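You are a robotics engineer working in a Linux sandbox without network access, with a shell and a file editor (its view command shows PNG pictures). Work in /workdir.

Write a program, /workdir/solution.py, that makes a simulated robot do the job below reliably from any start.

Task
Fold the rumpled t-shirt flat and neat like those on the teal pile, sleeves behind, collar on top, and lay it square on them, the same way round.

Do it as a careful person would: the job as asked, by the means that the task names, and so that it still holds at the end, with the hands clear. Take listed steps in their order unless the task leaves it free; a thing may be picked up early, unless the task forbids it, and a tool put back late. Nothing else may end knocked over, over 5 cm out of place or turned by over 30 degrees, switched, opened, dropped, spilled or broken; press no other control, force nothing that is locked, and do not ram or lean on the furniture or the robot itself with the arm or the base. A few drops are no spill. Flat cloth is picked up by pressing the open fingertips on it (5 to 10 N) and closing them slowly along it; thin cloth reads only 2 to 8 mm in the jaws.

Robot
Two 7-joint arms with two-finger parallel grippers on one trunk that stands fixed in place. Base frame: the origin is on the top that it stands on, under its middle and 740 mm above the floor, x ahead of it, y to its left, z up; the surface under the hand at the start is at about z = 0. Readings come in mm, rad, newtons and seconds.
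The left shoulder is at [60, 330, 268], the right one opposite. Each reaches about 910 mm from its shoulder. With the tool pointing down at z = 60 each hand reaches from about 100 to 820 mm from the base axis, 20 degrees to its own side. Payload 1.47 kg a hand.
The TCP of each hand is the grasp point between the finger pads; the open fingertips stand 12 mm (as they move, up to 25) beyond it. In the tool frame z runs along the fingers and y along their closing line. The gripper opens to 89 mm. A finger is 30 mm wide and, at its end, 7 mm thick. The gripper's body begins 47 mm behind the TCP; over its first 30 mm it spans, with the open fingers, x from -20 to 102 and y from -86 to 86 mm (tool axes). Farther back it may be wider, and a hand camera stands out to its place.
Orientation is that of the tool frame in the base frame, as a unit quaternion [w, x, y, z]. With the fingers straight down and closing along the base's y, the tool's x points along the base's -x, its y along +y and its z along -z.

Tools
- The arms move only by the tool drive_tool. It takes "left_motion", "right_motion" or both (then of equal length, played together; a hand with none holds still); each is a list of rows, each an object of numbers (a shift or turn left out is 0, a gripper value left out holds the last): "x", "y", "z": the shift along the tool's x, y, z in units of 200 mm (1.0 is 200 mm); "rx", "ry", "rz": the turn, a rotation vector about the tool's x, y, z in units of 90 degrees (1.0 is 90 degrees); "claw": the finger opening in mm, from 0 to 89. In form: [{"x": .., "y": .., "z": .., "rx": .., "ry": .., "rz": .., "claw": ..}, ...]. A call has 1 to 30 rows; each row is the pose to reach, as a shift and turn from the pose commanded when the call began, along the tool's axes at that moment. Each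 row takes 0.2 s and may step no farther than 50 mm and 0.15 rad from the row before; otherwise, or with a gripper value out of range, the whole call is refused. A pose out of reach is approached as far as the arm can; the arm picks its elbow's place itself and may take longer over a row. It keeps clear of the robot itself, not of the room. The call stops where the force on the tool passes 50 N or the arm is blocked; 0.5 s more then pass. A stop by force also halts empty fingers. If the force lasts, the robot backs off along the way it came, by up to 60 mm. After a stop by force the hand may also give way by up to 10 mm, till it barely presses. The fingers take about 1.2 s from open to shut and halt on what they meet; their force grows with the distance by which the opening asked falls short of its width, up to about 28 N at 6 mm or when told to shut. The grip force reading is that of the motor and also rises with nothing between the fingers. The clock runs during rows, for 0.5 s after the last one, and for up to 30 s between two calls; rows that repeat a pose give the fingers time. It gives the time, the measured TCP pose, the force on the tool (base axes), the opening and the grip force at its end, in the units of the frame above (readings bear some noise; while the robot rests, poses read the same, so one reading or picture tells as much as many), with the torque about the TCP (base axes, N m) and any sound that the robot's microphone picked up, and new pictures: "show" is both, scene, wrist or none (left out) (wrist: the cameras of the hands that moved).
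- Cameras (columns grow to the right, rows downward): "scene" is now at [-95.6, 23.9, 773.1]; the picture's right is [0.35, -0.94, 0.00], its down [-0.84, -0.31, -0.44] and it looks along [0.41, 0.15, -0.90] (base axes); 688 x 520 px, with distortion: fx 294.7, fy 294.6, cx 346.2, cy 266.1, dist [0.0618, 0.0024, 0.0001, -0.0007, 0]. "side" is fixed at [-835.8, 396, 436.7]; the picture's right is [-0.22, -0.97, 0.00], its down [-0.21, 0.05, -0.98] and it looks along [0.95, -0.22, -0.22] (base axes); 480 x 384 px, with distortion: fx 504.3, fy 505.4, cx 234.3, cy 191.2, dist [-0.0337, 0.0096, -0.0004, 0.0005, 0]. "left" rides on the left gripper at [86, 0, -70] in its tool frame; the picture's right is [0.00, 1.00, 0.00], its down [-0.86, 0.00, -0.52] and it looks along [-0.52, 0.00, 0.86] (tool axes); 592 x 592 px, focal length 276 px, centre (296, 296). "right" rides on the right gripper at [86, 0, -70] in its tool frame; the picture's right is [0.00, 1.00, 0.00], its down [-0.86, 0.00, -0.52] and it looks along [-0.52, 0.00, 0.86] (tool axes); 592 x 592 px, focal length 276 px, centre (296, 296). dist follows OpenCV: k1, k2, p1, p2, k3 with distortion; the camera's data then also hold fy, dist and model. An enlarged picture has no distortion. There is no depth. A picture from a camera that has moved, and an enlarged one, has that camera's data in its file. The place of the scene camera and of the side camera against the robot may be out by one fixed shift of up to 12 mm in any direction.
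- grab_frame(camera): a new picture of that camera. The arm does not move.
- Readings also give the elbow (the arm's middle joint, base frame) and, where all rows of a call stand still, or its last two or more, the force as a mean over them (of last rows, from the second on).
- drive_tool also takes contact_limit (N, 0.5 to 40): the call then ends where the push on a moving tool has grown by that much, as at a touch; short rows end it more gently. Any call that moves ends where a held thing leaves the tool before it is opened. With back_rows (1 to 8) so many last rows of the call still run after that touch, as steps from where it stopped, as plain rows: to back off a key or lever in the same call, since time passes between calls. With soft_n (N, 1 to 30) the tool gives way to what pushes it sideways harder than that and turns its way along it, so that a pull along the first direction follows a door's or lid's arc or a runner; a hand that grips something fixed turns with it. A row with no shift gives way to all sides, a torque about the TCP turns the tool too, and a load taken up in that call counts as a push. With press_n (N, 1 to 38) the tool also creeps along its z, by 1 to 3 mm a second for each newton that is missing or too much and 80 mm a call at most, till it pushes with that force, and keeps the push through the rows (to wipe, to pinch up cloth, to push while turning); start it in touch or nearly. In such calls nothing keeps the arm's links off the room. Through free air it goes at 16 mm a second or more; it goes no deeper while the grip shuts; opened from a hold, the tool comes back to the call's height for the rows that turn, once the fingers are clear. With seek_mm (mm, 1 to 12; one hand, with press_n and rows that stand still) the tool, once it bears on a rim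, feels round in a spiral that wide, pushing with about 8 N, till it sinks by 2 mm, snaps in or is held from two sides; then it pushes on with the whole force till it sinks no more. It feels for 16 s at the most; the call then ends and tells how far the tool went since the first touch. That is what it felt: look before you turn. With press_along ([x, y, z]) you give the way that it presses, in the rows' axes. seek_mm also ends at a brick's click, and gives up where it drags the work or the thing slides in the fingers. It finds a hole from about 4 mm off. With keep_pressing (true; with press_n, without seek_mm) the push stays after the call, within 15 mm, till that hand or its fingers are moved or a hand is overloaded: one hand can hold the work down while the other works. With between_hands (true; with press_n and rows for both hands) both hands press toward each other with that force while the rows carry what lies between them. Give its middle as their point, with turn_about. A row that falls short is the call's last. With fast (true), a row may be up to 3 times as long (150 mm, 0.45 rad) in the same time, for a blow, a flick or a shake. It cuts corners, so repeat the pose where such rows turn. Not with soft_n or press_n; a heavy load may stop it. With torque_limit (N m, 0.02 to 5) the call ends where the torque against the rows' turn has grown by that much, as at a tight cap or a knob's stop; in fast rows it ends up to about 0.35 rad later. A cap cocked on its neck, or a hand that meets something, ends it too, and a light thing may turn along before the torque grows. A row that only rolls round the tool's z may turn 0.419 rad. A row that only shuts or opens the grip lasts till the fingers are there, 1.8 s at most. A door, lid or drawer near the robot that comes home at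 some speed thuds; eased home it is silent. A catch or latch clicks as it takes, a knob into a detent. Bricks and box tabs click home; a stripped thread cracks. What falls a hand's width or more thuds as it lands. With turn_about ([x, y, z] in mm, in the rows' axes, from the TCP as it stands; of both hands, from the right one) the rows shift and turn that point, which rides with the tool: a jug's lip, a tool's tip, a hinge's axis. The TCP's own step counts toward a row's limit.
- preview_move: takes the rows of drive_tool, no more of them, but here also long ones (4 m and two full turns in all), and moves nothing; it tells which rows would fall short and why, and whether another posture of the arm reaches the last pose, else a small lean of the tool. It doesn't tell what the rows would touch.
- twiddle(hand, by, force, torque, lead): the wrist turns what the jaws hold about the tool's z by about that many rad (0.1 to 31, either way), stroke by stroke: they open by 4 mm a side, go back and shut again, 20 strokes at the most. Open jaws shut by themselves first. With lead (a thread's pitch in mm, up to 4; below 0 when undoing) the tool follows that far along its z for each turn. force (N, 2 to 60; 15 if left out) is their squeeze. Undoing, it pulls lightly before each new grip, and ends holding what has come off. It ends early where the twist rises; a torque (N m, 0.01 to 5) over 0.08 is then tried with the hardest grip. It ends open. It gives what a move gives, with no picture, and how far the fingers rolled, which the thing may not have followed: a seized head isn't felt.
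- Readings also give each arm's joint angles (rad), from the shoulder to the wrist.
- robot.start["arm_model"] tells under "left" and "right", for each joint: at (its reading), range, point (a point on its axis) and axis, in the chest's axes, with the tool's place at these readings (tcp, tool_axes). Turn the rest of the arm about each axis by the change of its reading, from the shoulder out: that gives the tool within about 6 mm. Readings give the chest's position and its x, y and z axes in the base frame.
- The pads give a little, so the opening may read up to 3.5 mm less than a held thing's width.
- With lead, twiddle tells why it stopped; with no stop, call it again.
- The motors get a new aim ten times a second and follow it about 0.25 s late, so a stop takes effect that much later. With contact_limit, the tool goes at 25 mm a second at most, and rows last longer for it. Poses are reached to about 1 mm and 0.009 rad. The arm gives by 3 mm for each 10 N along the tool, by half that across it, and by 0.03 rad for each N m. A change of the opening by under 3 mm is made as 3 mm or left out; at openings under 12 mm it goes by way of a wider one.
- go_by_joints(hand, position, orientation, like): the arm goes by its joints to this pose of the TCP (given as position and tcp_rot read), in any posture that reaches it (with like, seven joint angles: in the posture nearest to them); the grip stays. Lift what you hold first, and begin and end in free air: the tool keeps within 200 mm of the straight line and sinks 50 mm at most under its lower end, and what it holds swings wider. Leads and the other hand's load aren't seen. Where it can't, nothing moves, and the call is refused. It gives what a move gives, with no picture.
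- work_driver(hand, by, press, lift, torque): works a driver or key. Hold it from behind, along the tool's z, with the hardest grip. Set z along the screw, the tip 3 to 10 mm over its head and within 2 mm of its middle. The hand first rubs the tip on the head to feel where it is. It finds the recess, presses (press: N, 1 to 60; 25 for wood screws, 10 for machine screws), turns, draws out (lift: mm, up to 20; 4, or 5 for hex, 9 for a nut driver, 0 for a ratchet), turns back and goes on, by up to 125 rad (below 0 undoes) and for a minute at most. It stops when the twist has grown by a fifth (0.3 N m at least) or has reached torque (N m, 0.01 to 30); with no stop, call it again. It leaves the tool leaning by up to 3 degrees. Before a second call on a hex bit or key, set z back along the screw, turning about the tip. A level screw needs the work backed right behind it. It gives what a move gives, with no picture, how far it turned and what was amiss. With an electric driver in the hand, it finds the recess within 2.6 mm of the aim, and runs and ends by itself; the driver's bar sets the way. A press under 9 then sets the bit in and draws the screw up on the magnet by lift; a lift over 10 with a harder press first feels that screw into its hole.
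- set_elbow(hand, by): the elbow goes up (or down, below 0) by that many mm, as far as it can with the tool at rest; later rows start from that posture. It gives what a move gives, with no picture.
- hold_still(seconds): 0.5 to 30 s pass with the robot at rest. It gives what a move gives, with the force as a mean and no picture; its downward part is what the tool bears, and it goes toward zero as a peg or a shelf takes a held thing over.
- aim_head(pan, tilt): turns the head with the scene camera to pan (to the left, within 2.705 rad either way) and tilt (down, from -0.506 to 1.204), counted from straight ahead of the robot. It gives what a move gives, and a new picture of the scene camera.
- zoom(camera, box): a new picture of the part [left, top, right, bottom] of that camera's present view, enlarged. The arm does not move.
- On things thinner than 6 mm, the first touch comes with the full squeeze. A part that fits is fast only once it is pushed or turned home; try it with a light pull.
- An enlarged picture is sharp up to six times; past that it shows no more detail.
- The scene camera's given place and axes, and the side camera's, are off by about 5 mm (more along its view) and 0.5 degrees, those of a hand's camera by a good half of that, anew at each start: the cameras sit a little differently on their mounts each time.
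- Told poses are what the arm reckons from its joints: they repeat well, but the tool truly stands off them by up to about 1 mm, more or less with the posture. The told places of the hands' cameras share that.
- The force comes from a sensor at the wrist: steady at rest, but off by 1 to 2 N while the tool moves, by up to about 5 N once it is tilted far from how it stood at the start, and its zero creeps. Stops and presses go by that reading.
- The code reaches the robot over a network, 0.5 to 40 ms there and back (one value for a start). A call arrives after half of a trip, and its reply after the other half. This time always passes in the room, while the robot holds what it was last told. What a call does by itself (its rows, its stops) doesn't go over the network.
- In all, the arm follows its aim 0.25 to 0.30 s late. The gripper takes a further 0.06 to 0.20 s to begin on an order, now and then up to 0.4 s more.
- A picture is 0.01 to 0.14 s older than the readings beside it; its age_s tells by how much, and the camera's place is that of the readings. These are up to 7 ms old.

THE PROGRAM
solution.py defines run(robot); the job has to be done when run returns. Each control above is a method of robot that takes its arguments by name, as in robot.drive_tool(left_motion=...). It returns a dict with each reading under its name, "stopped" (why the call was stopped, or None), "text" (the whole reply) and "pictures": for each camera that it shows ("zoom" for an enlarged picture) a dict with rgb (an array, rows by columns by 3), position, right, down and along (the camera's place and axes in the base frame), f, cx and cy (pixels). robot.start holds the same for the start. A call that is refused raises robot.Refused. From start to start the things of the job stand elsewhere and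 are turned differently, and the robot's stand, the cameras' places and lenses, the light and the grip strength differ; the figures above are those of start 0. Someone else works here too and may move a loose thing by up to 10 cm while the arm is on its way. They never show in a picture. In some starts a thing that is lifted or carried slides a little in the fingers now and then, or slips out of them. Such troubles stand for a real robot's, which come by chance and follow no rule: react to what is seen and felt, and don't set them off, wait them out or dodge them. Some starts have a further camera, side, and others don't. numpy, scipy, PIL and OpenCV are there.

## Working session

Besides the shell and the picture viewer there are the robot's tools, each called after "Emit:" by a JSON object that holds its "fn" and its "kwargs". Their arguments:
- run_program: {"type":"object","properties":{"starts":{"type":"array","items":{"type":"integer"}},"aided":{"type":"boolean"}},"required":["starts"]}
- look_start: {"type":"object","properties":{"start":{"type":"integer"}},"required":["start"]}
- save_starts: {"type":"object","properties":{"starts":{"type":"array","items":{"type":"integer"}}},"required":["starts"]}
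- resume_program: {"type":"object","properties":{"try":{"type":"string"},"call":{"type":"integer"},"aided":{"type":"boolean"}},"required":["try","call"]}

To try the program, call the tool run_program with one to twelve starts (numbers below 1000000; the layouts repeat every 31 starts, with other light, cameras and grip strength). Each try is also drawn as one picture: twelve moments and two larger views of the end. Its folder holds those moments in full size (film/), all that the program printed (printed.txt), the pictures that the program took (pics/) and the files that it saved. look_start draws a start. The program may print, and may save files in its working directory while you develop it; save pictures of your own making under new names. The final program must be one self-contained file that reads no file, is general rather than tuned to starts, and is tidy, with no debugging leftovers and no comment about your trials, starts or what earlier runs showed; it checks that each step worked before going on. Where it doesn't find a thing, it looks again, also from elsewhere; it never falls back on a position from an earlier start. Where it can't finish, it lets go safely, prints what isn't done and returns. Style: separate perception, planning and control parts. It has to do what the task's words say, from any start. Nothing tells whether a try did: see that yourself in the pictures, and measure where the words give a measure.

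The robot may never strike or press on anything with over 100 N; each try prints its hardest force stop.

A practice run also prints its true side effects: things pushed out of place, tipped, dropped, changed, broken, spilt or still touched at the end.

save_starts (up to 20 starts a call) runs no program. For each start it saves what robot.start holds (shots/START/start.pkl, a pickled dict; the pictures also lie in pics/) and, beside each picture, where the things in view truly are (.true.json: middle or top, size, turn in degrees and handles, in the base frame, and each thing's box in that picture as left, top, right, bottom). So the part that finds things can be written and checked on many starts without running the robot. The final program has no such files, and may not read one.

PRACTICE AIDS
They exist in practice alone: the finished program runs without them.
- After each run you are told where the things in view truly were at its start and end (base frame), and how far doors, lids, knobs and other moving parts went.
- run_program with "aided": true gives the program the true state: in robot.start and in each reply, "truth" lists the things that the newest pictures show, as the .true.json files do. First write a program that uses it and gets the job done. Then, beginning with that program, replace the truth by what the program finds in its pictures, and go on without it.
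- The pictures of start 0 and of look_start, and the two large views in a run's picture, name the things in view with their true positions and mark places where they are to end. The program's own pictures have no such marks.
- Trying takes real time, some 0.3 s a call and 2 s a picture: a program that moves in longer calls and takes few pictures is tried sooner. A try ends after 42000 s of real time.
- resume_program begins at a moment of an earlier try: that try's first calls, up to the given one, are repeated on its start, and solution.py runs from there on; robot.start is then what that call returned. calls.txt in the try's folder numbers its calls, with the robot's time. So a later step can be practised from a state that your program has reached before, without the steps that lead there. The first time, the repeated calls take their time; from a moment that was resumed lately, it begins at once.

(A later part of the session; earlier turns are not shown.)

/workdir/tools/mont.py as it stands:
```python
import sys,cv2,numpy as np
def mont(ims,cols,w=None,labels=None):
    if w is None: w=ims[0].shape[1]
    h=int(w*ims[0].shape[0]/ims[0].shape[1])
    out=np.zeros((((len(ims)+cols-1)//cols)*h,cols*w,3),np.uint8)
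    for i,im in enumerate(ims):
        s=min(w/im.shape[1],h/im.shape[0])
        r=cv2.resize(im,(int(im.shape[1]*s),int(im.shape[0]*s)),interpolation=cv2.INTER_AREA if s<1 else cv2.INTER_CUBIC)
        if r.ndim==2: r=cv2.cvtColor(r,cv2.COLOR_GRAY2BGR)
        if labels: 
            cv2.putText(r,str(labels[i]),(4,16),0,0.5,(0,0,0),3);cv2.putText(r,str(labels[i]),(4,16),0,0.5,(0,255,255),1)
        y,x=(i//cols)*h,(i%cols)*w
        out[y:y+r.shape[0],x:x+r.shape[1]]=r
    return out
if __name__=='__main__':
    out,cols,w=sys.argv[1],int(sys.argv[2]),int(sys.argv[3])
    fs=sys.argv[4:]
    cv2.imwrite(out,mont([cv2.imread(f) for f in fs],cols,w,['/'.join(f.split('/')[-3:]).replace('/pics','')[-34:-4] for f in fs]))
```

```bash
cd /workdir; for s in 11 42 73 13 44 75 30 61; do echo == $s; cat runs/008_start$s/log.txt | cut -c1-220; done
```

```text
== 11
HSover press
   truth {'centre': [319.0, 130.0, 26.0], 'corners': [[236.0, 237.0, 7.0], [267.0, 28.0, 8.0], [422.0, 76.0, 5.0], [394.0, 197.0, 31.0]], 'top_z': 73.0, 'own_corners': [[302.0, 140.0, 1.0], [326.0, 77.0, 1.0], [341.0, 38
[ready] t=9.8 real=38 L[261.1, 211.4, 149.5] o88.8 F[0.3, 0.1, 0.1] R[399.8, -199.8, 240.3] o88.8 F[-0.6, 1.0, 0.5]
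[atpinch] t=11.4 real=60 L[260.3, 210.8, 34.2] o50.0 F[0.1, -0.2, -0.3] R[399.7, -199.8, 240.3] o88.8 F[-0.6, 0.9, 0.6]
[pinched] t=14.6 real=248 L[261.5, 210.5, 27.9] o7.2 F[0.5, 0.6, 6.5] R[399.8, -199.9, 240.3] o88.8 F[-0.6, 0.8, 0.6]
   short left 4.8 [370. 110. 690.] [0.168, -0.084, -0.073, 0.993, 0.855, 1.976, 2.124]
[hung] t=21.5 real=538 L[372.5, 107.7, 686.8] o6.8 F[0.0, 0.1, -0.5] R[399.8, -199.8, 240.2] o88.8 F[-0.5, 0.9, 0.7]
   T [[391.0, 31.0, 407.0], [316.0, 152.0, 247.0], [407.0, 136.0, 241.0], [374.0, 92.0, 666.0]] neck [390.0, 59.0, 456.0] open 0.11 top 703.0
lowest 2 [407. 136. 241.]
[caught] t=25.9 real=678 L[372.6, 107.7, 686.9] o6.8 F[0.2, 0.1, -0.6] R[408.6, 140.7, 249.1] o2.5 F[-0.8, 0.6, 0.4]
D 440.5154253825852
[diag] t=28.9 real=778 L[449.7, 225.5, 329.6] o6.8 F[-0.1, -5.9, 0.1] R[450.8, -225.6, 329.7] o2.5 F[-0.1, 6.1, -0.2]
   T [[459.0, 223.0, 44.0], [465.0, -67.0, 27.0], [451.0, -225.0, 317.0], [451.0, 224.0, 304.0]] neck [419.0, 37.0, 256.0] open 0.15 top 335.0
[laid] t=31.4 real=878 L[266.4, 228.9, 71.0] o6.8 F[0.0, -7.9, 0.2] R[265.7, -227.8, 71.4] o2.5 F[0.0, 7.8, -0.4]
   T [[427.0, 230.0, 2.0], [446.0, -60.0, 2.0], [264.0, -228.0, 59.0], [263.0, 231.0, 46.0]] neck [228.0, 41.0, 4.0] open 0.53 top 74.0
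   T [[417.0, 223.0, 3.0], [457.0, -63.0, 1.0], [262.0, -231.0, 59.0], [331.0, 133.0, 22.0]] neck [219.0, -34.0, 2.0] open 0.56 top 70.0
   ! left hand out of reach, approached as far as the arm can: row 21 (row 21: the arm would meet the other arm; short by 11.0 mm and 0.07 rad)
   short left 102.2 [ 265. -216.   31.] [0.628, 0.374, 0.52, 2.018, -0.183, 0.806, 0.213]
[atpinch] t=39.4 real=1089 L[279.1, -140.0, 97.5] o39.5 F[8.3, 16.2, 0.8] R[258.4, -235.6, 67.4] o2.5 F[-8.7, -16.5, -1.0]
[pinched] t=42.4 real=1168 L[278.8, -141.2, 93.4] o0.0 F[8.5, 17.1, 5.5] R[256.8, -236.2, 65.7] o2.5 F[-8.5, -17.4, -5.0]
Traceback (most recent call last):
  File "solution.py", line 19, in run
    try: exec(compile(open(f).read(),f,'exec'),G)
         ~~~~^^^^^^^^^^^^^^^^^^^^^^^^^^^^^^^^^^^^
  File "/workdir/cmd/001.py", line 34, in <module>
    b.mv(**{h:[dict(p=P3(b.pos(h),200)),dict(p=V(450,YC+SG[h]*span*0.45,460),**IN(h,80)),dict(p=V(450,YC+SG[h]*span/2,460))] for h in HANDS})
    ~~~~^^^^^^^^^^^^^^^^^^^^^^^^^^^^^^^^^^^^^^^^^^^^^^^^^^^^^^^^^^^^^^^^^^^^^^^^^^^^^^^^^^^^^^^^^^^^^^^^^^^^^^^^^^^^^^^^^^^^^^^^^^^^^^^^^^^^^
  File "<string>", line 27, in mv
  File "<string>", line 34, in play
Refused: row 1 steps farther than a row can; nothing moved

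Traceback (most recent call last):
  File "solution.py", line 19, in run
    try: exec(compile(open(f).read(),f,'exec'),G)
         ~~~~^^^^^^^^^^^^^^^^^^^^^^^^^^^^^^^^^^^^
  File "/workdir/cmd/002.py", line 24, in <module>
    Hc=max(C[:2],key=lambda q:sd*(q[:2]-m)@v)[:2]
       ~~~^^^^^^^^^^^^^^^^^^^^^^^^^^^^^^^^^^^
  File "/workdir/cmd/002.py", line 24, in <lambda>
    Hc=max(C[:2],key=lambda q:sd*(q[:2]-m)@v)[:2]
                                        ^
NameError: name 'm' is not defined

== 42
HSunder pos
   truth {'centre': [319.0, 130.0, 26.0], 'corners': [[236.0, 237.0, 7.0], [267.0, 28.0, 8.0], [422.0, 76.0, 5.0], [394.0, 197.0, 31.0]], 'top_z': 73.0, 'own_corners': [[302.0, 140.0, 1.0], [326.0, 77.0, 1.0], [341.0, 38
[ready] t=9.8 real=41 L[261.1, 211.2, 150.2] o88.8 F[-0.4, -0.1, -0.2] R[400.1, -200.4, 239.9] o88.8 F[-0.8, -0.3, -1.1]
[atpinch] t=11.4 real=73 L[260.3, 211.2, 26.6] o50.0 F[-0.1, 0.0, 1.2] R[400.0, -200.3, 239.9] o88.8 F[-0.7, -0.2, -0.8]
[pinched] t=13.6 real=199 L[260.9, 211.1, 27.9] o7.2 F[0.4, -0.2, 3.4] R[400.0, -200.3, 239.9] o88.8 F[-0.7, -0.5, -1.1]
[hung] t=20.5 real=507 L[370.0, 107.0, 688.1] o6.8 F[-0.2, 0.1, -0.5] R[400.0, -200.3, 239.9] o88.8 F[-0.7, -0.1, -0.8]
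   T [[381.0, 32.0, 412.0], [313.0, 148.0, 253.0], [391.0, 140.0, 246.0], [370.0, 90.0, 670.0]] neck [399.0, 67.0, 459.0] open 0.11 top 706.0
lowest 2 [391. 140. 246.]
[caught] t=28.4 real=775 L[369.8, 106.7, 688.0] o6.8 F[-0.5, 0.2, -0.3] R[390.4, 145.0, 256.4] o4.0 F[-0.7, -0.3, -1.2]
D 433.7854423560109
[diag] t=31.5 real=887 L[451.5, 222.0, 329.9] o6.8 F[0.0, -5.5, -0.4] R[449.9, -222.2, 330.0] o4.0 F[-0.1, 5.6, -0.9]
   T [[443.0, 217.0, 44.0], [463.0, -77.0, 46.0], [451.0, -219.0, 323.0], [452.0, 218.0, 306.0]] neck [400.0, 44.0, 294.0] open 0.18 top 336.0
[laid] t=33.9 real=991 L[265.9, 224.6, 71.9] o6.8 F[0.2, -7.6, 0.5] R[266.7, -223.7, 71.1] o4.0 F[0.0, 7.8, 0.0]
   T [[449.0, 218.0, 2.0], [461.0, -76.0, 8.0], [266.0, -220.0, 65.0], [262.0, 225.0, 48.0]] neck [216.0, 46.0, 33.0] open 0.53 top 74.0
   T [[407.0, 219.0, 2.0], [485.0, -72.0, 2.0], [264.0, -224.0, 63.0], [244.0, 148.0, 22.0]] neck [210.0, -46.0, 2.0] open 0.58 top 75.0
   ! left hand out of reach, approached as far as the arm can: row 21 (row 21: the arm would meet the other arm; short by 10.0 mm and 0.07 rad)
   short left 106.3 [ 266. -209.   24.] [0.62, 0.356, 0.518, 2.039, -0.164, 0.798, 0.192]
[atpinch] t=41.7 real=1232 L[279.7, -134.4, 97.9] o39.6 F[10.1, 17.8, 1.1] R[260.0, -231.5, 66.0] o4.0 F[-10.6, -17.3, -0.9]
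[pinched] t=43.1 real=1263 L[280.0, -134.5, 97.7] o0.0 F[10.4, 17.4, 1.2] R[260.0, -231.3, 66.0] o4.0 F[-10.3, -17.1, -0.8]
Traceback (most recent call last):
  File "solution.py", line 19, in run
    try: exec(compile(open(f).read(),f,'exec'),G)
         ~~~~^^^^^^^^^^^^^^^^^^^^^^^^^^^^^^^^^^^^
  File "/workdir/cmd/001.py", line 34, in <module>
    b.mv(**{h:[dict(p=P3(b.pos(h),200)),dict(p=V(450,YC+SG[h]*span*0.45,460),**IN(h,80)),dict(p=V(450,YC+SG[h]*span/2,460))] for h in HANDS})
    ~~~~^^^^^^^^^^^^^^^^^^^^^^^^^^^^^^^^^^^^^^^^^^^^^^^^^^^^^^^^^^^^^^^^^^^^^^^^^^^^^^^^^^^^^^^^^^^^^^^^^^^^^^^^^^^^^^^^^^^^^^^^^^^^^^^^^^^^^
  File "<string>", line 27, in mv
  File "<string>", line 34, in play
Refused: row 1 steps farther than a row can; nothing moved

Traceback (most recent call last):
  File "solution.py", line 19, in run
    try: exec(compile(open(f).read(),f,'exec'),G)
         ~~~~^^^^^^^^^^^^^^^^^^^^^^^^^^^^^^^^^^^^
  File "/workdir/cmd/002.py", line 33, in <module>
    p0=at(sd*88,18); p1=at(sd*88,L-22)
  File "/workdir/cmd/002.py", line 2, in at
    def at(a,l): return m+v*a+u*l
                        ^
NameError: name 'm' is not defined

== 73
HSover press
   truth {'centre': [319.0, 130.0, 26.0], 'corners': [[236.0, 237.0, 7.0], [267.0, 28.0, 8.0], [422.0, 76.0, 5.0], [394.0, 197.0, 31.0]], 'top_z': 73.0, 'own_corners': [[302.0, 140.0, 1.0], [326.0, 77.0, 1.0], [341.0, 38
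[ready] t=10.0 real=38 L[261.3, 211.2, 149.9] o88.8 F[0.4, 0.1, 0.1] R[399.9, -199.7, 240.0] o88.8 F[-0.2, -0.1, -0.1]
[atpinch] t=11.6 real=62 L[260.6, 210.7, 34.0] o49.9 F[0.1, -0.1, 0.2] R[399.9, -199.7, 239.9] o88.8 F[0.0, 0.0, -0.1]
[pinched] t=15.4 real=278 L[262.4, 211.0, 27.8] o7.7 F[-1.0, -0.2, 7.8] R[399.9, -199.7, 240.0] o88.8 F[0.0, 0.1, 0.0]
   short left 4.3 [370. 110. 690.] [0.145, -0.101, -0.052, 1.018, 0.852, 1.962, 2.121]
[hung] t=22.2 real=557 L[372.1, 108.4, 686.6] o7.2 F[0.4, -0.1, -0.2] R[399.9, -199.7, 239.9] o88.8 F[0.0, 0.1, -0.1]
   T [[386.0, 36.0, 405.0], [297.0, 139.0, 248.0], [412.0, 139.0, 241.0], [373.0, 94.0, 666.0]] neck [389.0, 59.0, 456.0] open 0.11 top 707.0
lowest 2 [412. 139. 241.]
[caught] t=26.6 real=692 L[372.1, 108.4, 686.6] o7.2 F[0.5, 0.0, -0.3] R[411.2, 143.4, 251.1] o2.4 F[-0.1, 0.2, -0.2]
D 438.650270716889
[diag] t=29.8 real=798 L[449.1, 225.1, 329.8] o6.7 F[0.2, -5.8, 0.4] R[452.7, -224.3, 329.8] o2.4 F[0.1, 6.1, -0.4]
   T [[432.0, 215.0, 41.0], [458.0, -71.0, 28.0], [453.0, -227.0, 321.0], [449.0, 224.0, 304.0]] neck [429.0, 37.0, 261.0] open 0.15 top 338.0
[laid] t=32.2 real=891 L[266.5, 226.1, 71.1] o6.7 F[0.4, -7.4, 0.3] R[265.1, -225.7, 72.1] o2.4 F[0.6, 7.7, -0.5]
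   T [[437.0, 215.0, 2.0], [452.0, -70.0, 2.0], [264.0, -229.0, 64.0], [263.0, 230.0, 46.0]] neck [226.0, 40.0, 11.0] open 0.54 top 76.0
   T [[437.0, 213.0, 2.0], [452.0, -70.0, 2.0], [264.0, -230.0, 64.0], [291.0, 231.0, 83.0]] neck [262.0, 46.0, 52.0] open 0.47 top 133.0
   ! left hand out of reach, approached as far as the arm can: row 21 (row 21: the arm would meet the other arm; short by 11.0 mm and 0.07 rad)
   short left 102.3 [ 267. -215.   31.] [0.604, 0.38, 0.541, 2.012, -0.202, 0.81, 0.213]
[atpinch] t=40.1 real=1103 L[282.9, -138.9, 97.1] o39.7 F[6.2, 17.4, 2.0] R[259.2, -233.0, 67.8] o2.4 F[-6.0, -17.1, -2.1]
[pinched] t=43.1 real=1185 L[283.8, -139.6, 94.2] o0.0 F[6.4, 17.9, 5.0] R[258.5, -233.8, 67.0] o2.4 F[-6.2, -17.3, -5.1]
Traceback (most recent call last):
  File "solution.py", line 19, in run
    try: exec(compile(open(f).read(),f,'exec'),G)
         ~~~~^^^^^^^^^^^^^^^^^^^^^^^^^^^^^^^^^^^^
  File "/workdir/cmd/001.py", line 34, in <module>
    b.mv(**{h:[dict(p=P3(b.pos(h),200)),dict(p=V(450,YC+SG[h]*span*0.45,460),**IN(h,80)),dict(p=V(450,YC+SG[h]*span/2,460))] for h in HANDS})
    ~~~~^^^^^^^^^^^^^^^^^^^^^^^^^^^^^^^^^^^^^^^^^^^^^^^^^^^^^^^^^^^^^^^^^^^^^^^^^^^^^^^^^^^^^^^^^^^^^^^^^^^^^^^^^^^^^^^^^^^^^^^^^^^^^^^^^^^^^
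  File "<string>", line 27, in mv
  File "<string>", line 34, in play
Refused: row 1 steps farther than a row can; nothing moved

Traceback (most recent call last):
  File "solution.py", line 19, in run
    try: exec(compile(open(f).read(),f,'exec'),G)
         ~~~~^^^^^^^^^^^^^^^^^^^^^^^^^^^^^^^^^^^^
  File "/workdir/cmd/002.py", line 24, in <module>
    Hc=max(C[:2],key=lambda q:sd*(q[:2]-m)@v)[:2]
       ~~~^^^^^^^^^^^^^^^^^^^^^^^^^^^^^^^^^^^
  File "/workdir/cmd/002.py", line 24, in <lambda>
    Hc=max(C[:2],key=lambda q:sd*(q[:2]-m)@v)[:2]
                                        ^
NameError: name 'm' is not defined

== 13
HSunder press
   truth {'centre': [269.0, 97.0, 26.0], 'corners': [[147.0, 154.0, 7.0], [270.0, -17.0, 8.0], [386.0, 97.0, 5.0], [305.0, 191.0, 31.0]], 'top_z': 73.0, 'own_corners': [[250.0, 98.0, 1.0], [300.0, 54.0, 1.0], [332.0, 26.
[ready] t=9.0 real=36 L[180.5, 142.8, 149.8] o88.9 F[0.1, 0.0, -0.2] R[400.1, -199.7, 239.8] o88.9 F[0.6, -0.8, 0.0]
[atpinch] t=10.8 real=62 L[180.9, 142.8, 34.0] o49.9 F[0.1, 0.2, 0.3] R[400.1, -199.7, 239.8] o88.9 F[0.7, -0.9, 0.1]
[pinched] t=15.2 real=296 L[181.9, 141.3, 28.0] o7.5 F[0.3, -0.4, 6.8] R[400.0, -199.7, 239.8] o88.9 F[0.6, -1.0, 0.0]
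   short left 6.3 [370. 110. 690.] [0.478, -0.096, -0.325, 1.009, 0.803, 1.944, 2.14]
[hung] t=21.4 real=560 L[372.2, 106.1, 685.6] o7.3 F[0.0, 0.0, -1.0] R[400.1, -199.7, 239.8] o88.9 F[0.7, -1.0, 0.1]
   T [[416.0, 48.0, 417.0], [304.0, 133.0, 256.0], [375.0, 143.0, 245.0], [372.0, 92.0, 666.0]] neck [402.0, 87.0, 453.0] open 0.11 top 707.0
lowest 2 [375. 143. 245.]
[caught] t=29.5 real=822 L[372.2, 106.1, 685.6] o7.3 F[-0.2, 0.4, -0.8] R[374.8, 147.0, 253.7] o2.9 F[0.6, -1.1, 0.2]
D 433.84003964595064
[diag] t=32.5 real=934 L[450.5, 222.6, 330.1] o7.3 F[-0.1, -4.8, -0.1] R[450.3, -222.6, 329.7] o2.9 F[0.3, 4.0, -0.6]
   T [[497.0, 234.0, 55.0], [442.0, -57.0, 21.0], [451.0, -216.0, 317.0], [450.0, 221.0, 306.0]] neck [470.0, 35.0, 334.0] open 0.2 top 364.0
[laid] t=35.0 real=1038 L[266.5, 224.6, 70.5] o7.3 F[-0.2, -5.8, -0.3] R[264.9, -225.1, 71.1] o2.9 F[-0.3, 5.9, -0.2]
   T [[458.0, 224.0, 6.0], [432.0, -49.0, 2.0], [263.0, -219.0, 58.0], [262.0, 228.0, 47.0]] neck [221.0, 50.0, 39.0] open 0.52 top 72.0
   T [[433.0, 242.0, 2.0], [440.0, -49.0, 2.0], [262.0, -220.0, 57.0], [255.0, 192.0, 25.0]] neck [206.0, -8.0, 3.0] open 0.58 top 64.0
   ! left hand out of reach, approached as far as the arm can: row 21 (row 21: the arm would meet the other arm; short by 6.0 mm and 0.035 rad)
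   short left 98.2 [ 264. -205.   31.] [0.906, 0.325, 0.215, 2.037, -0.026, 0.791, 0.07]
[atpinch] t=42.9 real=1261 L[281.3, -133.7, 96.2] o40.0 F[10.3, 16.8, 0.5] R[258.5, -232.3, 67.0] o2.9 F[-10.4, -16.9, -1.1]
[pinched] t=45.7 real=1317 L[281.6, -136.6, 91.6] o0.0 F[10.1, 15.4, 4.4] R[257.6, -232.4, 65.5] o2.9 F[-10.3, -15.2, -4.4]
Traceback (most recent call last):
  File "solution.py", line 19, in run
    try: exec(compile(open(f).read(),f,'exec'),G)
         ~~~~^^^^^^^^^^^^^^^^^^^^^^^^^^^^^^^^^^^^
  File "/workdir/cmd/001.py", line 34, in <module>
    b.mv(**{h:[dict(p=P3(b.pos(h),200)),dict(p=V(450,YC+SG[h]*span*0.45,460),**IN(h,80)),dict(p=V(450,YC+SG[h]*span/2,460))] for h in HANDS})
    ~~~~^^^^^^^^^^^^^^^^^^^^^^^^^^^^^^^^^^^^^^^^^^^^^^^^^^^^^^^^^^^^^^^^^^^^^^^^^^^^^^^^^^^^^^^^^^^^^^^^^^^^^^^^^^^^^^^^^^^^^^^^^^^^^^^^^^^^^
  File "<string>", line 27, in mv
  File "<string>", line 34, in play
Refused: row 1 steps farther than a row can; nothing moved

Traceback (most recent call last):
  File "solution.py", line 19, in run
    try: exec(compile(open(f).read(),f,'exec'),G)
         ~~~~^^^^^^^^^^^^^^^^^^^^^^^^^^^^^^^^^^^^
  File "/workdir/cmd/002.py", line 33, in <module>
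    p0=at(sd*88,18); p1=at(sd*88,L-22)
  File "/workdir/cmd/002.py", line 2, in at
    def at(a,l): return m+v*a+u*l
                        ^
NameError: name 'm' is not defined

== 44
HSover pos
   truth {'centre': [269.0, 97.0, 26.0], 'corners': [[148.0, 154.0, 7.0], [270.0, -17.0, 8.0], [386.0, 97.0, 5.0], [305.0, 191.0, 31.0]], 'top_z': 73.0, 'own_corners': [[250.0, 98.0, 1.0], [300.0, 54.0, 1.0], [332.0, 26.
[ready] t=9.1 real=37 L[181.8, 142.7, 150.1] o88.8 F[-0.1, 0.3, -0.1] R[399.9, -199.9, 239.6] o88.8 F[1.9, 1.9, 0.1]
[atpinch] t=10.8 real=74 L[181.1, 141.7, 27.5] o49.9 F[0.4, 0.1, 2.2] R[399.9, -199.8, 239.6] o88.8 F[1.8, 1.9, -0.1]
[pinched] t=13.0 real=200 L[181.3, 140.9, 28.4] o7.2 F[-0.3, -0.4, 5.1] R[399.9, -199.9, 239.6] o88.8 F[1.8, 1.9, 0.1]
   short left 6.2 [370. 110. 690.] [0.508, -0.098, -0.351, 1.009, 0.798, 1.937, 2.147]
[hung] t=19.5 real=476 L[374.4, 107.0, 686.4] o6.7 F[-0.4, 0.0, -1.3] R[400.0, -199.9, 239.6] o88.8 F[1.7, 1.9, 0.1]
   T [[330.0, 34.0, 422.0], [355.0, 169.0, 255.0], [401.0, 142.0, 243.0], [375.0, 88.0, 668.0]] neck [398.0, 65.0, 457.0] open 0.11 top 708.0
lowest 2 [401. 142. 243.]
[caught] t=24.1 real=635 L[374.4, 107.0, 686.4] o6.7 F[-0.4, 0.0, -1.3] R[400.2, 146.2, 252.7] o3.6 F[1.6, 1.9, 0.1]
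D 436.23155548401127
[diag] t=27.1 real=739 L[449.2, 222.8, 329.9] o6.7 F[-0.6, -8.1, 0.6] R[450.0, -221.9, 329.9] o3.6 F[0.4, 8.2, -0.5]
   T [[444.0, 189.0, 57.0], [451.0, -93.0, 63.0], [451.0, -222.0, 317.0], [450.0, 217.0, 304.0]] neck [401.0, 36.0, 308.0] open 0.18 top 339.0
   short left 4.3 [265. 226.  70.] [0.431, -0.417, -0.024, 2.925, 0.077, 0.787, 1.923]
[laid] t=29.7 real=848 L[268.3, 228.0, 71.5] o6.7 F[0.3, -10.6, 0.6] R[266.0, -225.4, 71.8] o3.6 F[0.3, 10.6, -1.1]
   T [[433.0, 209.0, 1.0], [465.0, -84.0, 7.0], [265.0, -228.0, 59.0], [265.0, 227.0, 46.0]] neck [219.0, 40.0, 55.0] open 0.53 top 77.0
   T [[397.0, 201.0, 4.0], [498.0, -76.0, 2.0], [263.0, -231.0, 58.0], [254.0, 112.0, 32.0]] neck [183.0, -77.0, 2.0] open 0.59 top 82.0
   ! left hand out of reach, approached as far as the arm can: row 21 (row 21: the arm would meet the other arm; short by 12.0 mm and 0.087 rad)
   short left 109.4 [ 265. -216.   24.] [0.927, 0.325, 0.199, 2.028, -0.017, 0.794, 0.106]
[atpinch] t=37.7 real=1071 L[279.0, -137.5, 98.3] o39.6 F[8.9, 16.7, 0.2] R[258.9, -233.5, 67.4] o3.6 F[-8.8, -16.5, -0.6]
[pinched] t=39.1 real=1108 L[279.2, -137.4, 98.3] o0.0 F[8.9, 16.4, -0.3] R[259.1, -233.3, 67.5] o3.6 F[-8.9, -16.4, -0.4]
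Traceback (most recent call last):
  File "solution.py", line 19, in run
    try: exec(compile(open(f).read(),f,'exec'),G)
         ~~~~^^^^^^^^^^^^^^^^^^^^^^^^^^^^^^^^^^^^
  File "/workdir/cmd/001.py", line 34, in <module>
    b.mv(**{h:[dict(p=P3(b.pos(h),200)),dict(p=V(450,YC+SG[h]*span*0.45,460),**IN(h,80)),dict(p=V(450,YC+SG[h]*span/2,460))] for h in HANDS})
    ~~~~^^^^^^^^^^^^^^^^^^^^^^^^^^^^^^^^^^^^^^^^^^^^^^^^^^^^^^^^^^^^^^^^^^^^^^^^^^^^^^^^^^^^^^^^^^^^^^^^^^^^^^^^^^^^^^^^^^^^^^^^^^^^^^^^^^^^^
  File "<string>", line 27, in mv
  File "<string>", line 34, in play
Refused: row 1 steps farther than a row can; nothing moved

Traceback (most recent call last):
  File "solution.py", line 19, in run
    try: exec(compile(open(f).read(),f,'exec'),G)
         ~~~~^^^^^^^^^^^^^^^^^^^^^^^^^^^^^^^^^^^^
  File "/workdir/cmd/002.py", line 24, in <module>
    Hc=max(C[:2],key=lambda q:sd*(q[:2]-m)@v)[:2]
       ~~~^^^^^^^^^^^^^^^^^^^^^^^^^^^^^^^^^^^
  File "/workdir/cmd/002.py", line 24, in <lambda>
    Hc=max(C[:2],key=lambda q:sd*(q[:2]-m)@v)[:2]
                                        ^
NameError: name 'm' is not defined

== 75
HSunder press
   truth {'centre': [269.0, 97.0, 26.0], 'corners': [[147.0, 154.0, 7.0], [270.0, -17.0, 8.0], [386.0, 97.0, 5.0], [305.0, 191.0, 31.0]], 'top_z': 73.0, 'own_corners': [[250.0, 98.0, 1.0], [300.0, 54.0, 1.0], [332.0, 26.
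[ready] t=8.7 real=34 L[181.5, 142.5, 150.3] o88.8 F[0.0, 0.1, -0.2] R[400.2, -200.5, 239.9] o88.8 F[0.6, 0.1, 0.1]
[atpinch] t=10.3 real=58 L[181.0, 143.4, 33.9] o50.1 F[-0.3, 0.1, 0.0] R[400.1, -200.4, 239.9] o88.8 F[0.6, 0.2, 0.3]
[pinched] t=13.8 real=253 L[181.0, 141.1, 27.8] o6.8 F[-0.7, -1.0, 7.0] R[400.2, -200.4, 239.9] o88.8 F[0.5, 0.6, 0.1]
   short left 5.3 [370. 110. 690.] [0.476, -0.103, -0.323, 1.016, 0.799, 1.943, 2.135]
[hung] t=20.1 real=531 L[372.8, 108.5, 685.7] o6.4 F[0.3, 0.0, -1.2] R[400.2, -200.5, 239.9] o88.8 F[0.6, 0.4, 0.2]
   T [[414.0, 52.0, 417.0], [299.0, 120.0, 256.0], [381.0, 156.0, 246.0], [373.0, 93.0, 665.0]] neck [398.0, 90.0, 455.0] open 0.11 top 709.0
lowest 2 [381. 156. 246.]
[caught] t=25.1 real=710 L[372.8, 108.5, 685.7] o6.4 F[0.2, 0.0, -1.2] R[380.9, 160.8, 257.0] o3.2 F[0.6, 0.2, 0.2]
D 431.95438416573575
[diag] t=28.0 real=838 L[448.5, 220.9, 329.1] o6.4 F[-0.2, -5.7, -0.6] R[450.5, -221.0, 330.2] o2.9 F[-0.1, 5.6, -0.7]
   T [[452.0, 211.0, 48.0], [443.0, -83.0, 45.0], [451.0, -221.0, 327.0], [448.0, 219.0, 303.0]] neck [396.0, 43.0, 289.0] open 0.18 top 338.0
[laid] t=30.4 real=981 L[268.3, 223.3, 70.1] o6.4 F[-0.3, -7.8, 0.0] R[266.5, -223.7, 70.3] o2.9 F[0.5, 8.1, -0.5]
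   T [[437.0, 215.0, 2.0], [455.0, -89.0, 6.0], [267.0, -224.0, 67.0], [264.0, 226.0, 45.0]] neck [217.0, 45.0, 36.0] open 0.52 top 75.0
   T [[429.0, 215.0, 3.0], [481.0, -88.0, 2.0], [265.0, -226.0, 66.0], [248.0, 191.0, 25.0]] neck [201.0, -19.0, 2.0] open 0.58 top 75.0
   ! left hand out of reach, approached as far as the arm can: row 21 (row 21: the arm would meet the other arm; short by 12.0 mm and 0.087 rad)
   short left 102.7 [ 267. -211.   31.] [0.892, 0.323, 0.23, 2.033, -0.037, 0.794, 0.11]
[atpinch] t=38.2 real=1226 L[281.5, -134.9, 98.3] o40.4 F[7.9, 17.6, 1.6] R[260.7, -231.1, 66.4] o2.9 F[-7.5, -17.0, -2.2]
[pinched] t=40.9 real=1293 L[282.2, -135.9, 95.4] o0.0 F[7.4, 16.5, 4.5] R[259.9, -231.6, 65.5] o2.9 F[-7.1, -16.2, -4.7]
Traceback (most recent call last):
  File "solution.py", line 19, in run
    try: exec(compile(open(f).read(),f,'exec'),G)
         ~~~~^^^^^^^^^^^^^^^^^^^^^^^^^^^^^^^^^^^^
  File "/workdir/cmd/001.py", line 34, in <module>
    b.mv(**{h:[dict(p=P3(b.pos(h),200)),dict(p=V(450,YC+SG[h]*span*0.45,460),**IN(h,80)),dict(p=V(450,YC+SG[h]*span/2,460))] for h in HANDS})
    ~~~~^^^^^^^^^^^^^^^^^^^^^^^^^^^^^^^^^^^^^^^^^^^^^^^^^^^^^^^^^^^^^^^^^^^^^^^^^^^^^^^^^^^^^^^^^^^^^^^^^^^^^^^^^^^^^^^^^^^^^^^^^^^^^^^^^^^^^
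  File "<string>", line 27, in mv
  File "<string>", line 34, in play
Refused: row 1 steps farther than a row can; nothing moved

Traceback (most recent call last):
  File "solution.py", line 19, in run
    try: exec(compile(open(f).read(),f,'exec'),G)
         ~~~~^^^^^^^^^^^^^^^^^^^^^^^^^^^^^^^^^^^^
  File "/workdir/cmd/002.py", line 33, in <module>
    p0=at(sd*88,18); p1=at(sd*88,L-22)
  File "/workdir/cmd/002.py", line 2, in at
    def at(a,l): return m+v*a+u*l
                        ^
NameError: name 'm' is not defined

== 30
HSunder pos
  stopped: stopped (left hand): the arm was blocked (upper arm on something outside); the commanded pose is now the measured one
   truth {'centre': [296.0, 214.0, 26.0], 'corners': [[176.0, 275.0, 7.0], [292.0, 99.0, 8.0], [413.0, 209.0, 5.0], [343.0, 304.0, 23.0]], 'top_z': 73.0, 'own_corners': [[277.0, 215.0, 1.0], [325.0, 169.0, 1.0], [356.0, 
[ready] t=9.1 real=35 L[302.3, 342.9, 263.7] o88.8 F[-0.6, 0.1, 0.0] R[399.7, -199.6, 239.9] o88.8 F[-0.8, -0.2, 0.0]
Traceback (most recent call last):
  File "solution.py", line 19, in run
    try: exec(compile(open(f).read(),f,'exec'),G)
         ~~~~^^^^^^^^^^^^^^^^^^^^^^^^^^^^^^^^^^^^
  File "/workdir/cmd/001.py", line 13, in <module>
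    pinch(b,{A:p},{A:V(-d[1],d[0])},w=50,mode=MODE,z0=3)
    ~~~~~^^^^^^^^^^^^^^^^^^^^^^^^^^^^^^^^^^^^^^^^^^^^^^^
  File "<string>", line 53, in pinch
  File "<string>", line 27, in mv
  File "<string>", line 34, in play
Refused: row 1 steps farther than a row can; nothing moved

Traceback (most recent call last):
  File "solution.py", line 19, in run
    try: exec(compile(open(f).read(),f,'exec'),G)
         ~~~~^^^^^^^^^^^^^^^^^^^^^^^^^^^^^^^^^^^^
  File "/workdir/cmd/002.py", line 1, in <module>
    W=np.linalg.norm(C[0]-C[1])/2
                     ^
NameError: name 'C' is not defined. Did you mean: 'c'?

== 61
HSover press
  stopped: stopped (left hand): the arm was blocked (upper arm on something outside); the commanded pose is now the measured one
   truth {'centre': [296.0, 214.0, 26.0], 'corners': [[176.0, 275.0, 7.0], [292.0, 99.0, 8.0], [413.0, 209.0, 5.0], [343.0, 304.0, 23.0]], 'top_z': 73.0, 'own_corners': [[277.0, 215.0, 1.0], [325.0, 169.0, 1.0], [356.0, 
[ready] t=9.3 real=34 L[308.0, 326.5, 232.3] o88.7 F[-0.1, 0.0, 0.0] R[399.6, -200.2, 239.6] o88.7 F[-0.1, 0.0, -0.1]
Traceback (most recent call last):
  File "solution.py", line 19, in run
    try: exec(compile(open(f).read(),f,'exec'),G)
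         ~~~~^^^^^^^^^^^^^^^^^^^^^^^^^^^^^^^^^^^^
  File "/workdir/cmd/001.py", line 13, in <module>
    pinch(b,{A:p},{A:V(-d[1],d[0])},w=50,mode=MODE,z0=3)
    ~~~~~^^^^^^^^^^^^^^^^^^^^^^^^^^^^^^^^^^^^^^^^^^^^^^^
  File "<string>", line 53, in pinch
  File "<string>", line 27, in mv
  File "<string>", line 34, in play
Refused: row 1 steps farther than a row can; nothing moved

Traceback (most recent call last):
  File "solution.py", line 19, in run
    try: exec(compile(open(f).read(),f,'exec'),G)
         ~~~~^^^^^^^^^^^^^^^^^^^^^^^^^^^^^^^^^^^^
  File "/workdir/cmd/002.py", line 1, in <module>
    W=np.linalg.norm(C[0]-C[1])/2
                     ^
NameError: name 'C' is not defined. Did you mean: 'c'?
```

```bash
cd /workdir; ls runs/008_start7 runs/008_start44 runs/008_start13; python tools/mont.py view/a.png 3 660 runs/008_start13/*hang_scene.png runs/008_start13/*diag_scene.png runs/008_start13/*diaglaid_zoom.png runs/008_start13/*released_zoom.png runs/008_start44/*diaglaid_zoom.png runs/008_start44/*released_zoom.png; python tools/mont.py view/b.png 3 660 runs/008_start7/*diag_scene.png runs/008_start7/*diaglaid_zoom.png runs/008_start7/*released_zoom.png runs/008_start7/*second_scene.png runs/008_start7/*second_side.png $(ls runs/008_start7/*look_zoom.png | head -1)
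```

```text
runs/008_start13:
001_crumple_left.pkl
001_crumple_left.png
002_pinched_left.pkl
002_pinched_left.png
003_hang_scene.pkl
003_hang_scene.png
004_hang_left.pkl
004_hang_left.png
005_hang_right.pkl
005_hang_right.png
006_diag_scene.pkl
006_diag_scene.png
007_diaglaid_scene.pkl
007_diaglaid_scene.png
008_diaglaid_zoom.pkl
008_diaglaid_zoom.png
009_released_zoom.pkl
009_released_zoom.png
010_pinched_left.pkl
010_pinched_left.png
calls.txt
film
film.png
log.txt
pics
printed.txt
solution.py
state

runs/008_start44:
001_crumple_left.pkl
001_crumple_left.png
002_pinched_left.pkl
002_pinched_left.png
003_hang_scene.pkl
003_hang_scene.png
004_hang_left.pkl
004_hang_left.png
005_hang_right.pkl
005_hang_right.png
006_diag_scene.pkl
006_diag_scene.png
007_diaglaid_scene.pkl
007_diaglaid_scene.png
008_diaglaid_zoom.pkl
008_diaglaid_zoom.png
009_released_zoom.pkl
009_released_zoom.png
010_pinched_left.pkl
010_pinched_left.png
calls.txt
film
film.png
log.txt
pics
printed.txt
solution.py
state

runs/008_start7:
001_crumple_left.pkl
001_crumple_left.png
002_pinched_left.pkl
002_pinched_left.png
003_hang_scene.pkl
003_hang_scene.png
004_hang_left.pkl
004_hang_left.png
005_hang_right.pkl
005_hang_right.png
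006_diag_scene.pkl
006_diag_scene.png
007_diaglaid_scene.pkl
007_diaglaid_scene.png
008_diaglaid_zoom.pkl
008_diaglaid_zoom.png
009_released_zoom.pkl
009_released_zoom.png
010_pinched_right.pkl
010_pinched_right.png
011_second_scene.pkl
011_second_scene.png
012_second_left.pkl
012_second_left.png
013_second_right.pkl
013_second_right.png
014_second_side.pkl
014_second_side.png
015_look_scene.pkl
015_look_scene.png
016_look_zoom.pkl
016_look_zoom.png
017_look_left.pkl
017_look_left.png
018_look_right.pkl
018_look_right.png
019_pinched_left.pkl
019_pinched_left.png
020_pinched_right.pkl
020_pinched_right.png
021_sleeves_zoom.pkl
021_sleeves_zoom.png
022_pinched_left.pkl
022_pinched_left.png
023_pinched_right.pkl
023_pinched_right.png
024_hemin_zoom.pkl
024_hemin_zoom.png
025_hemin_left.pkl
025_hemin_left.png
026_hemin_right.pkl
026_hemin_right.png
027_look_scene.pkl
027_look_scene.png
028_look_zoom.pkl
028_look_zoom.png
029_look_left.pkl
029_look_left.png
030_look_right.pkl
030_look_right.png
calls.txt
film
film.png
log.txt
pics
printed.txt
solution.py
state
```

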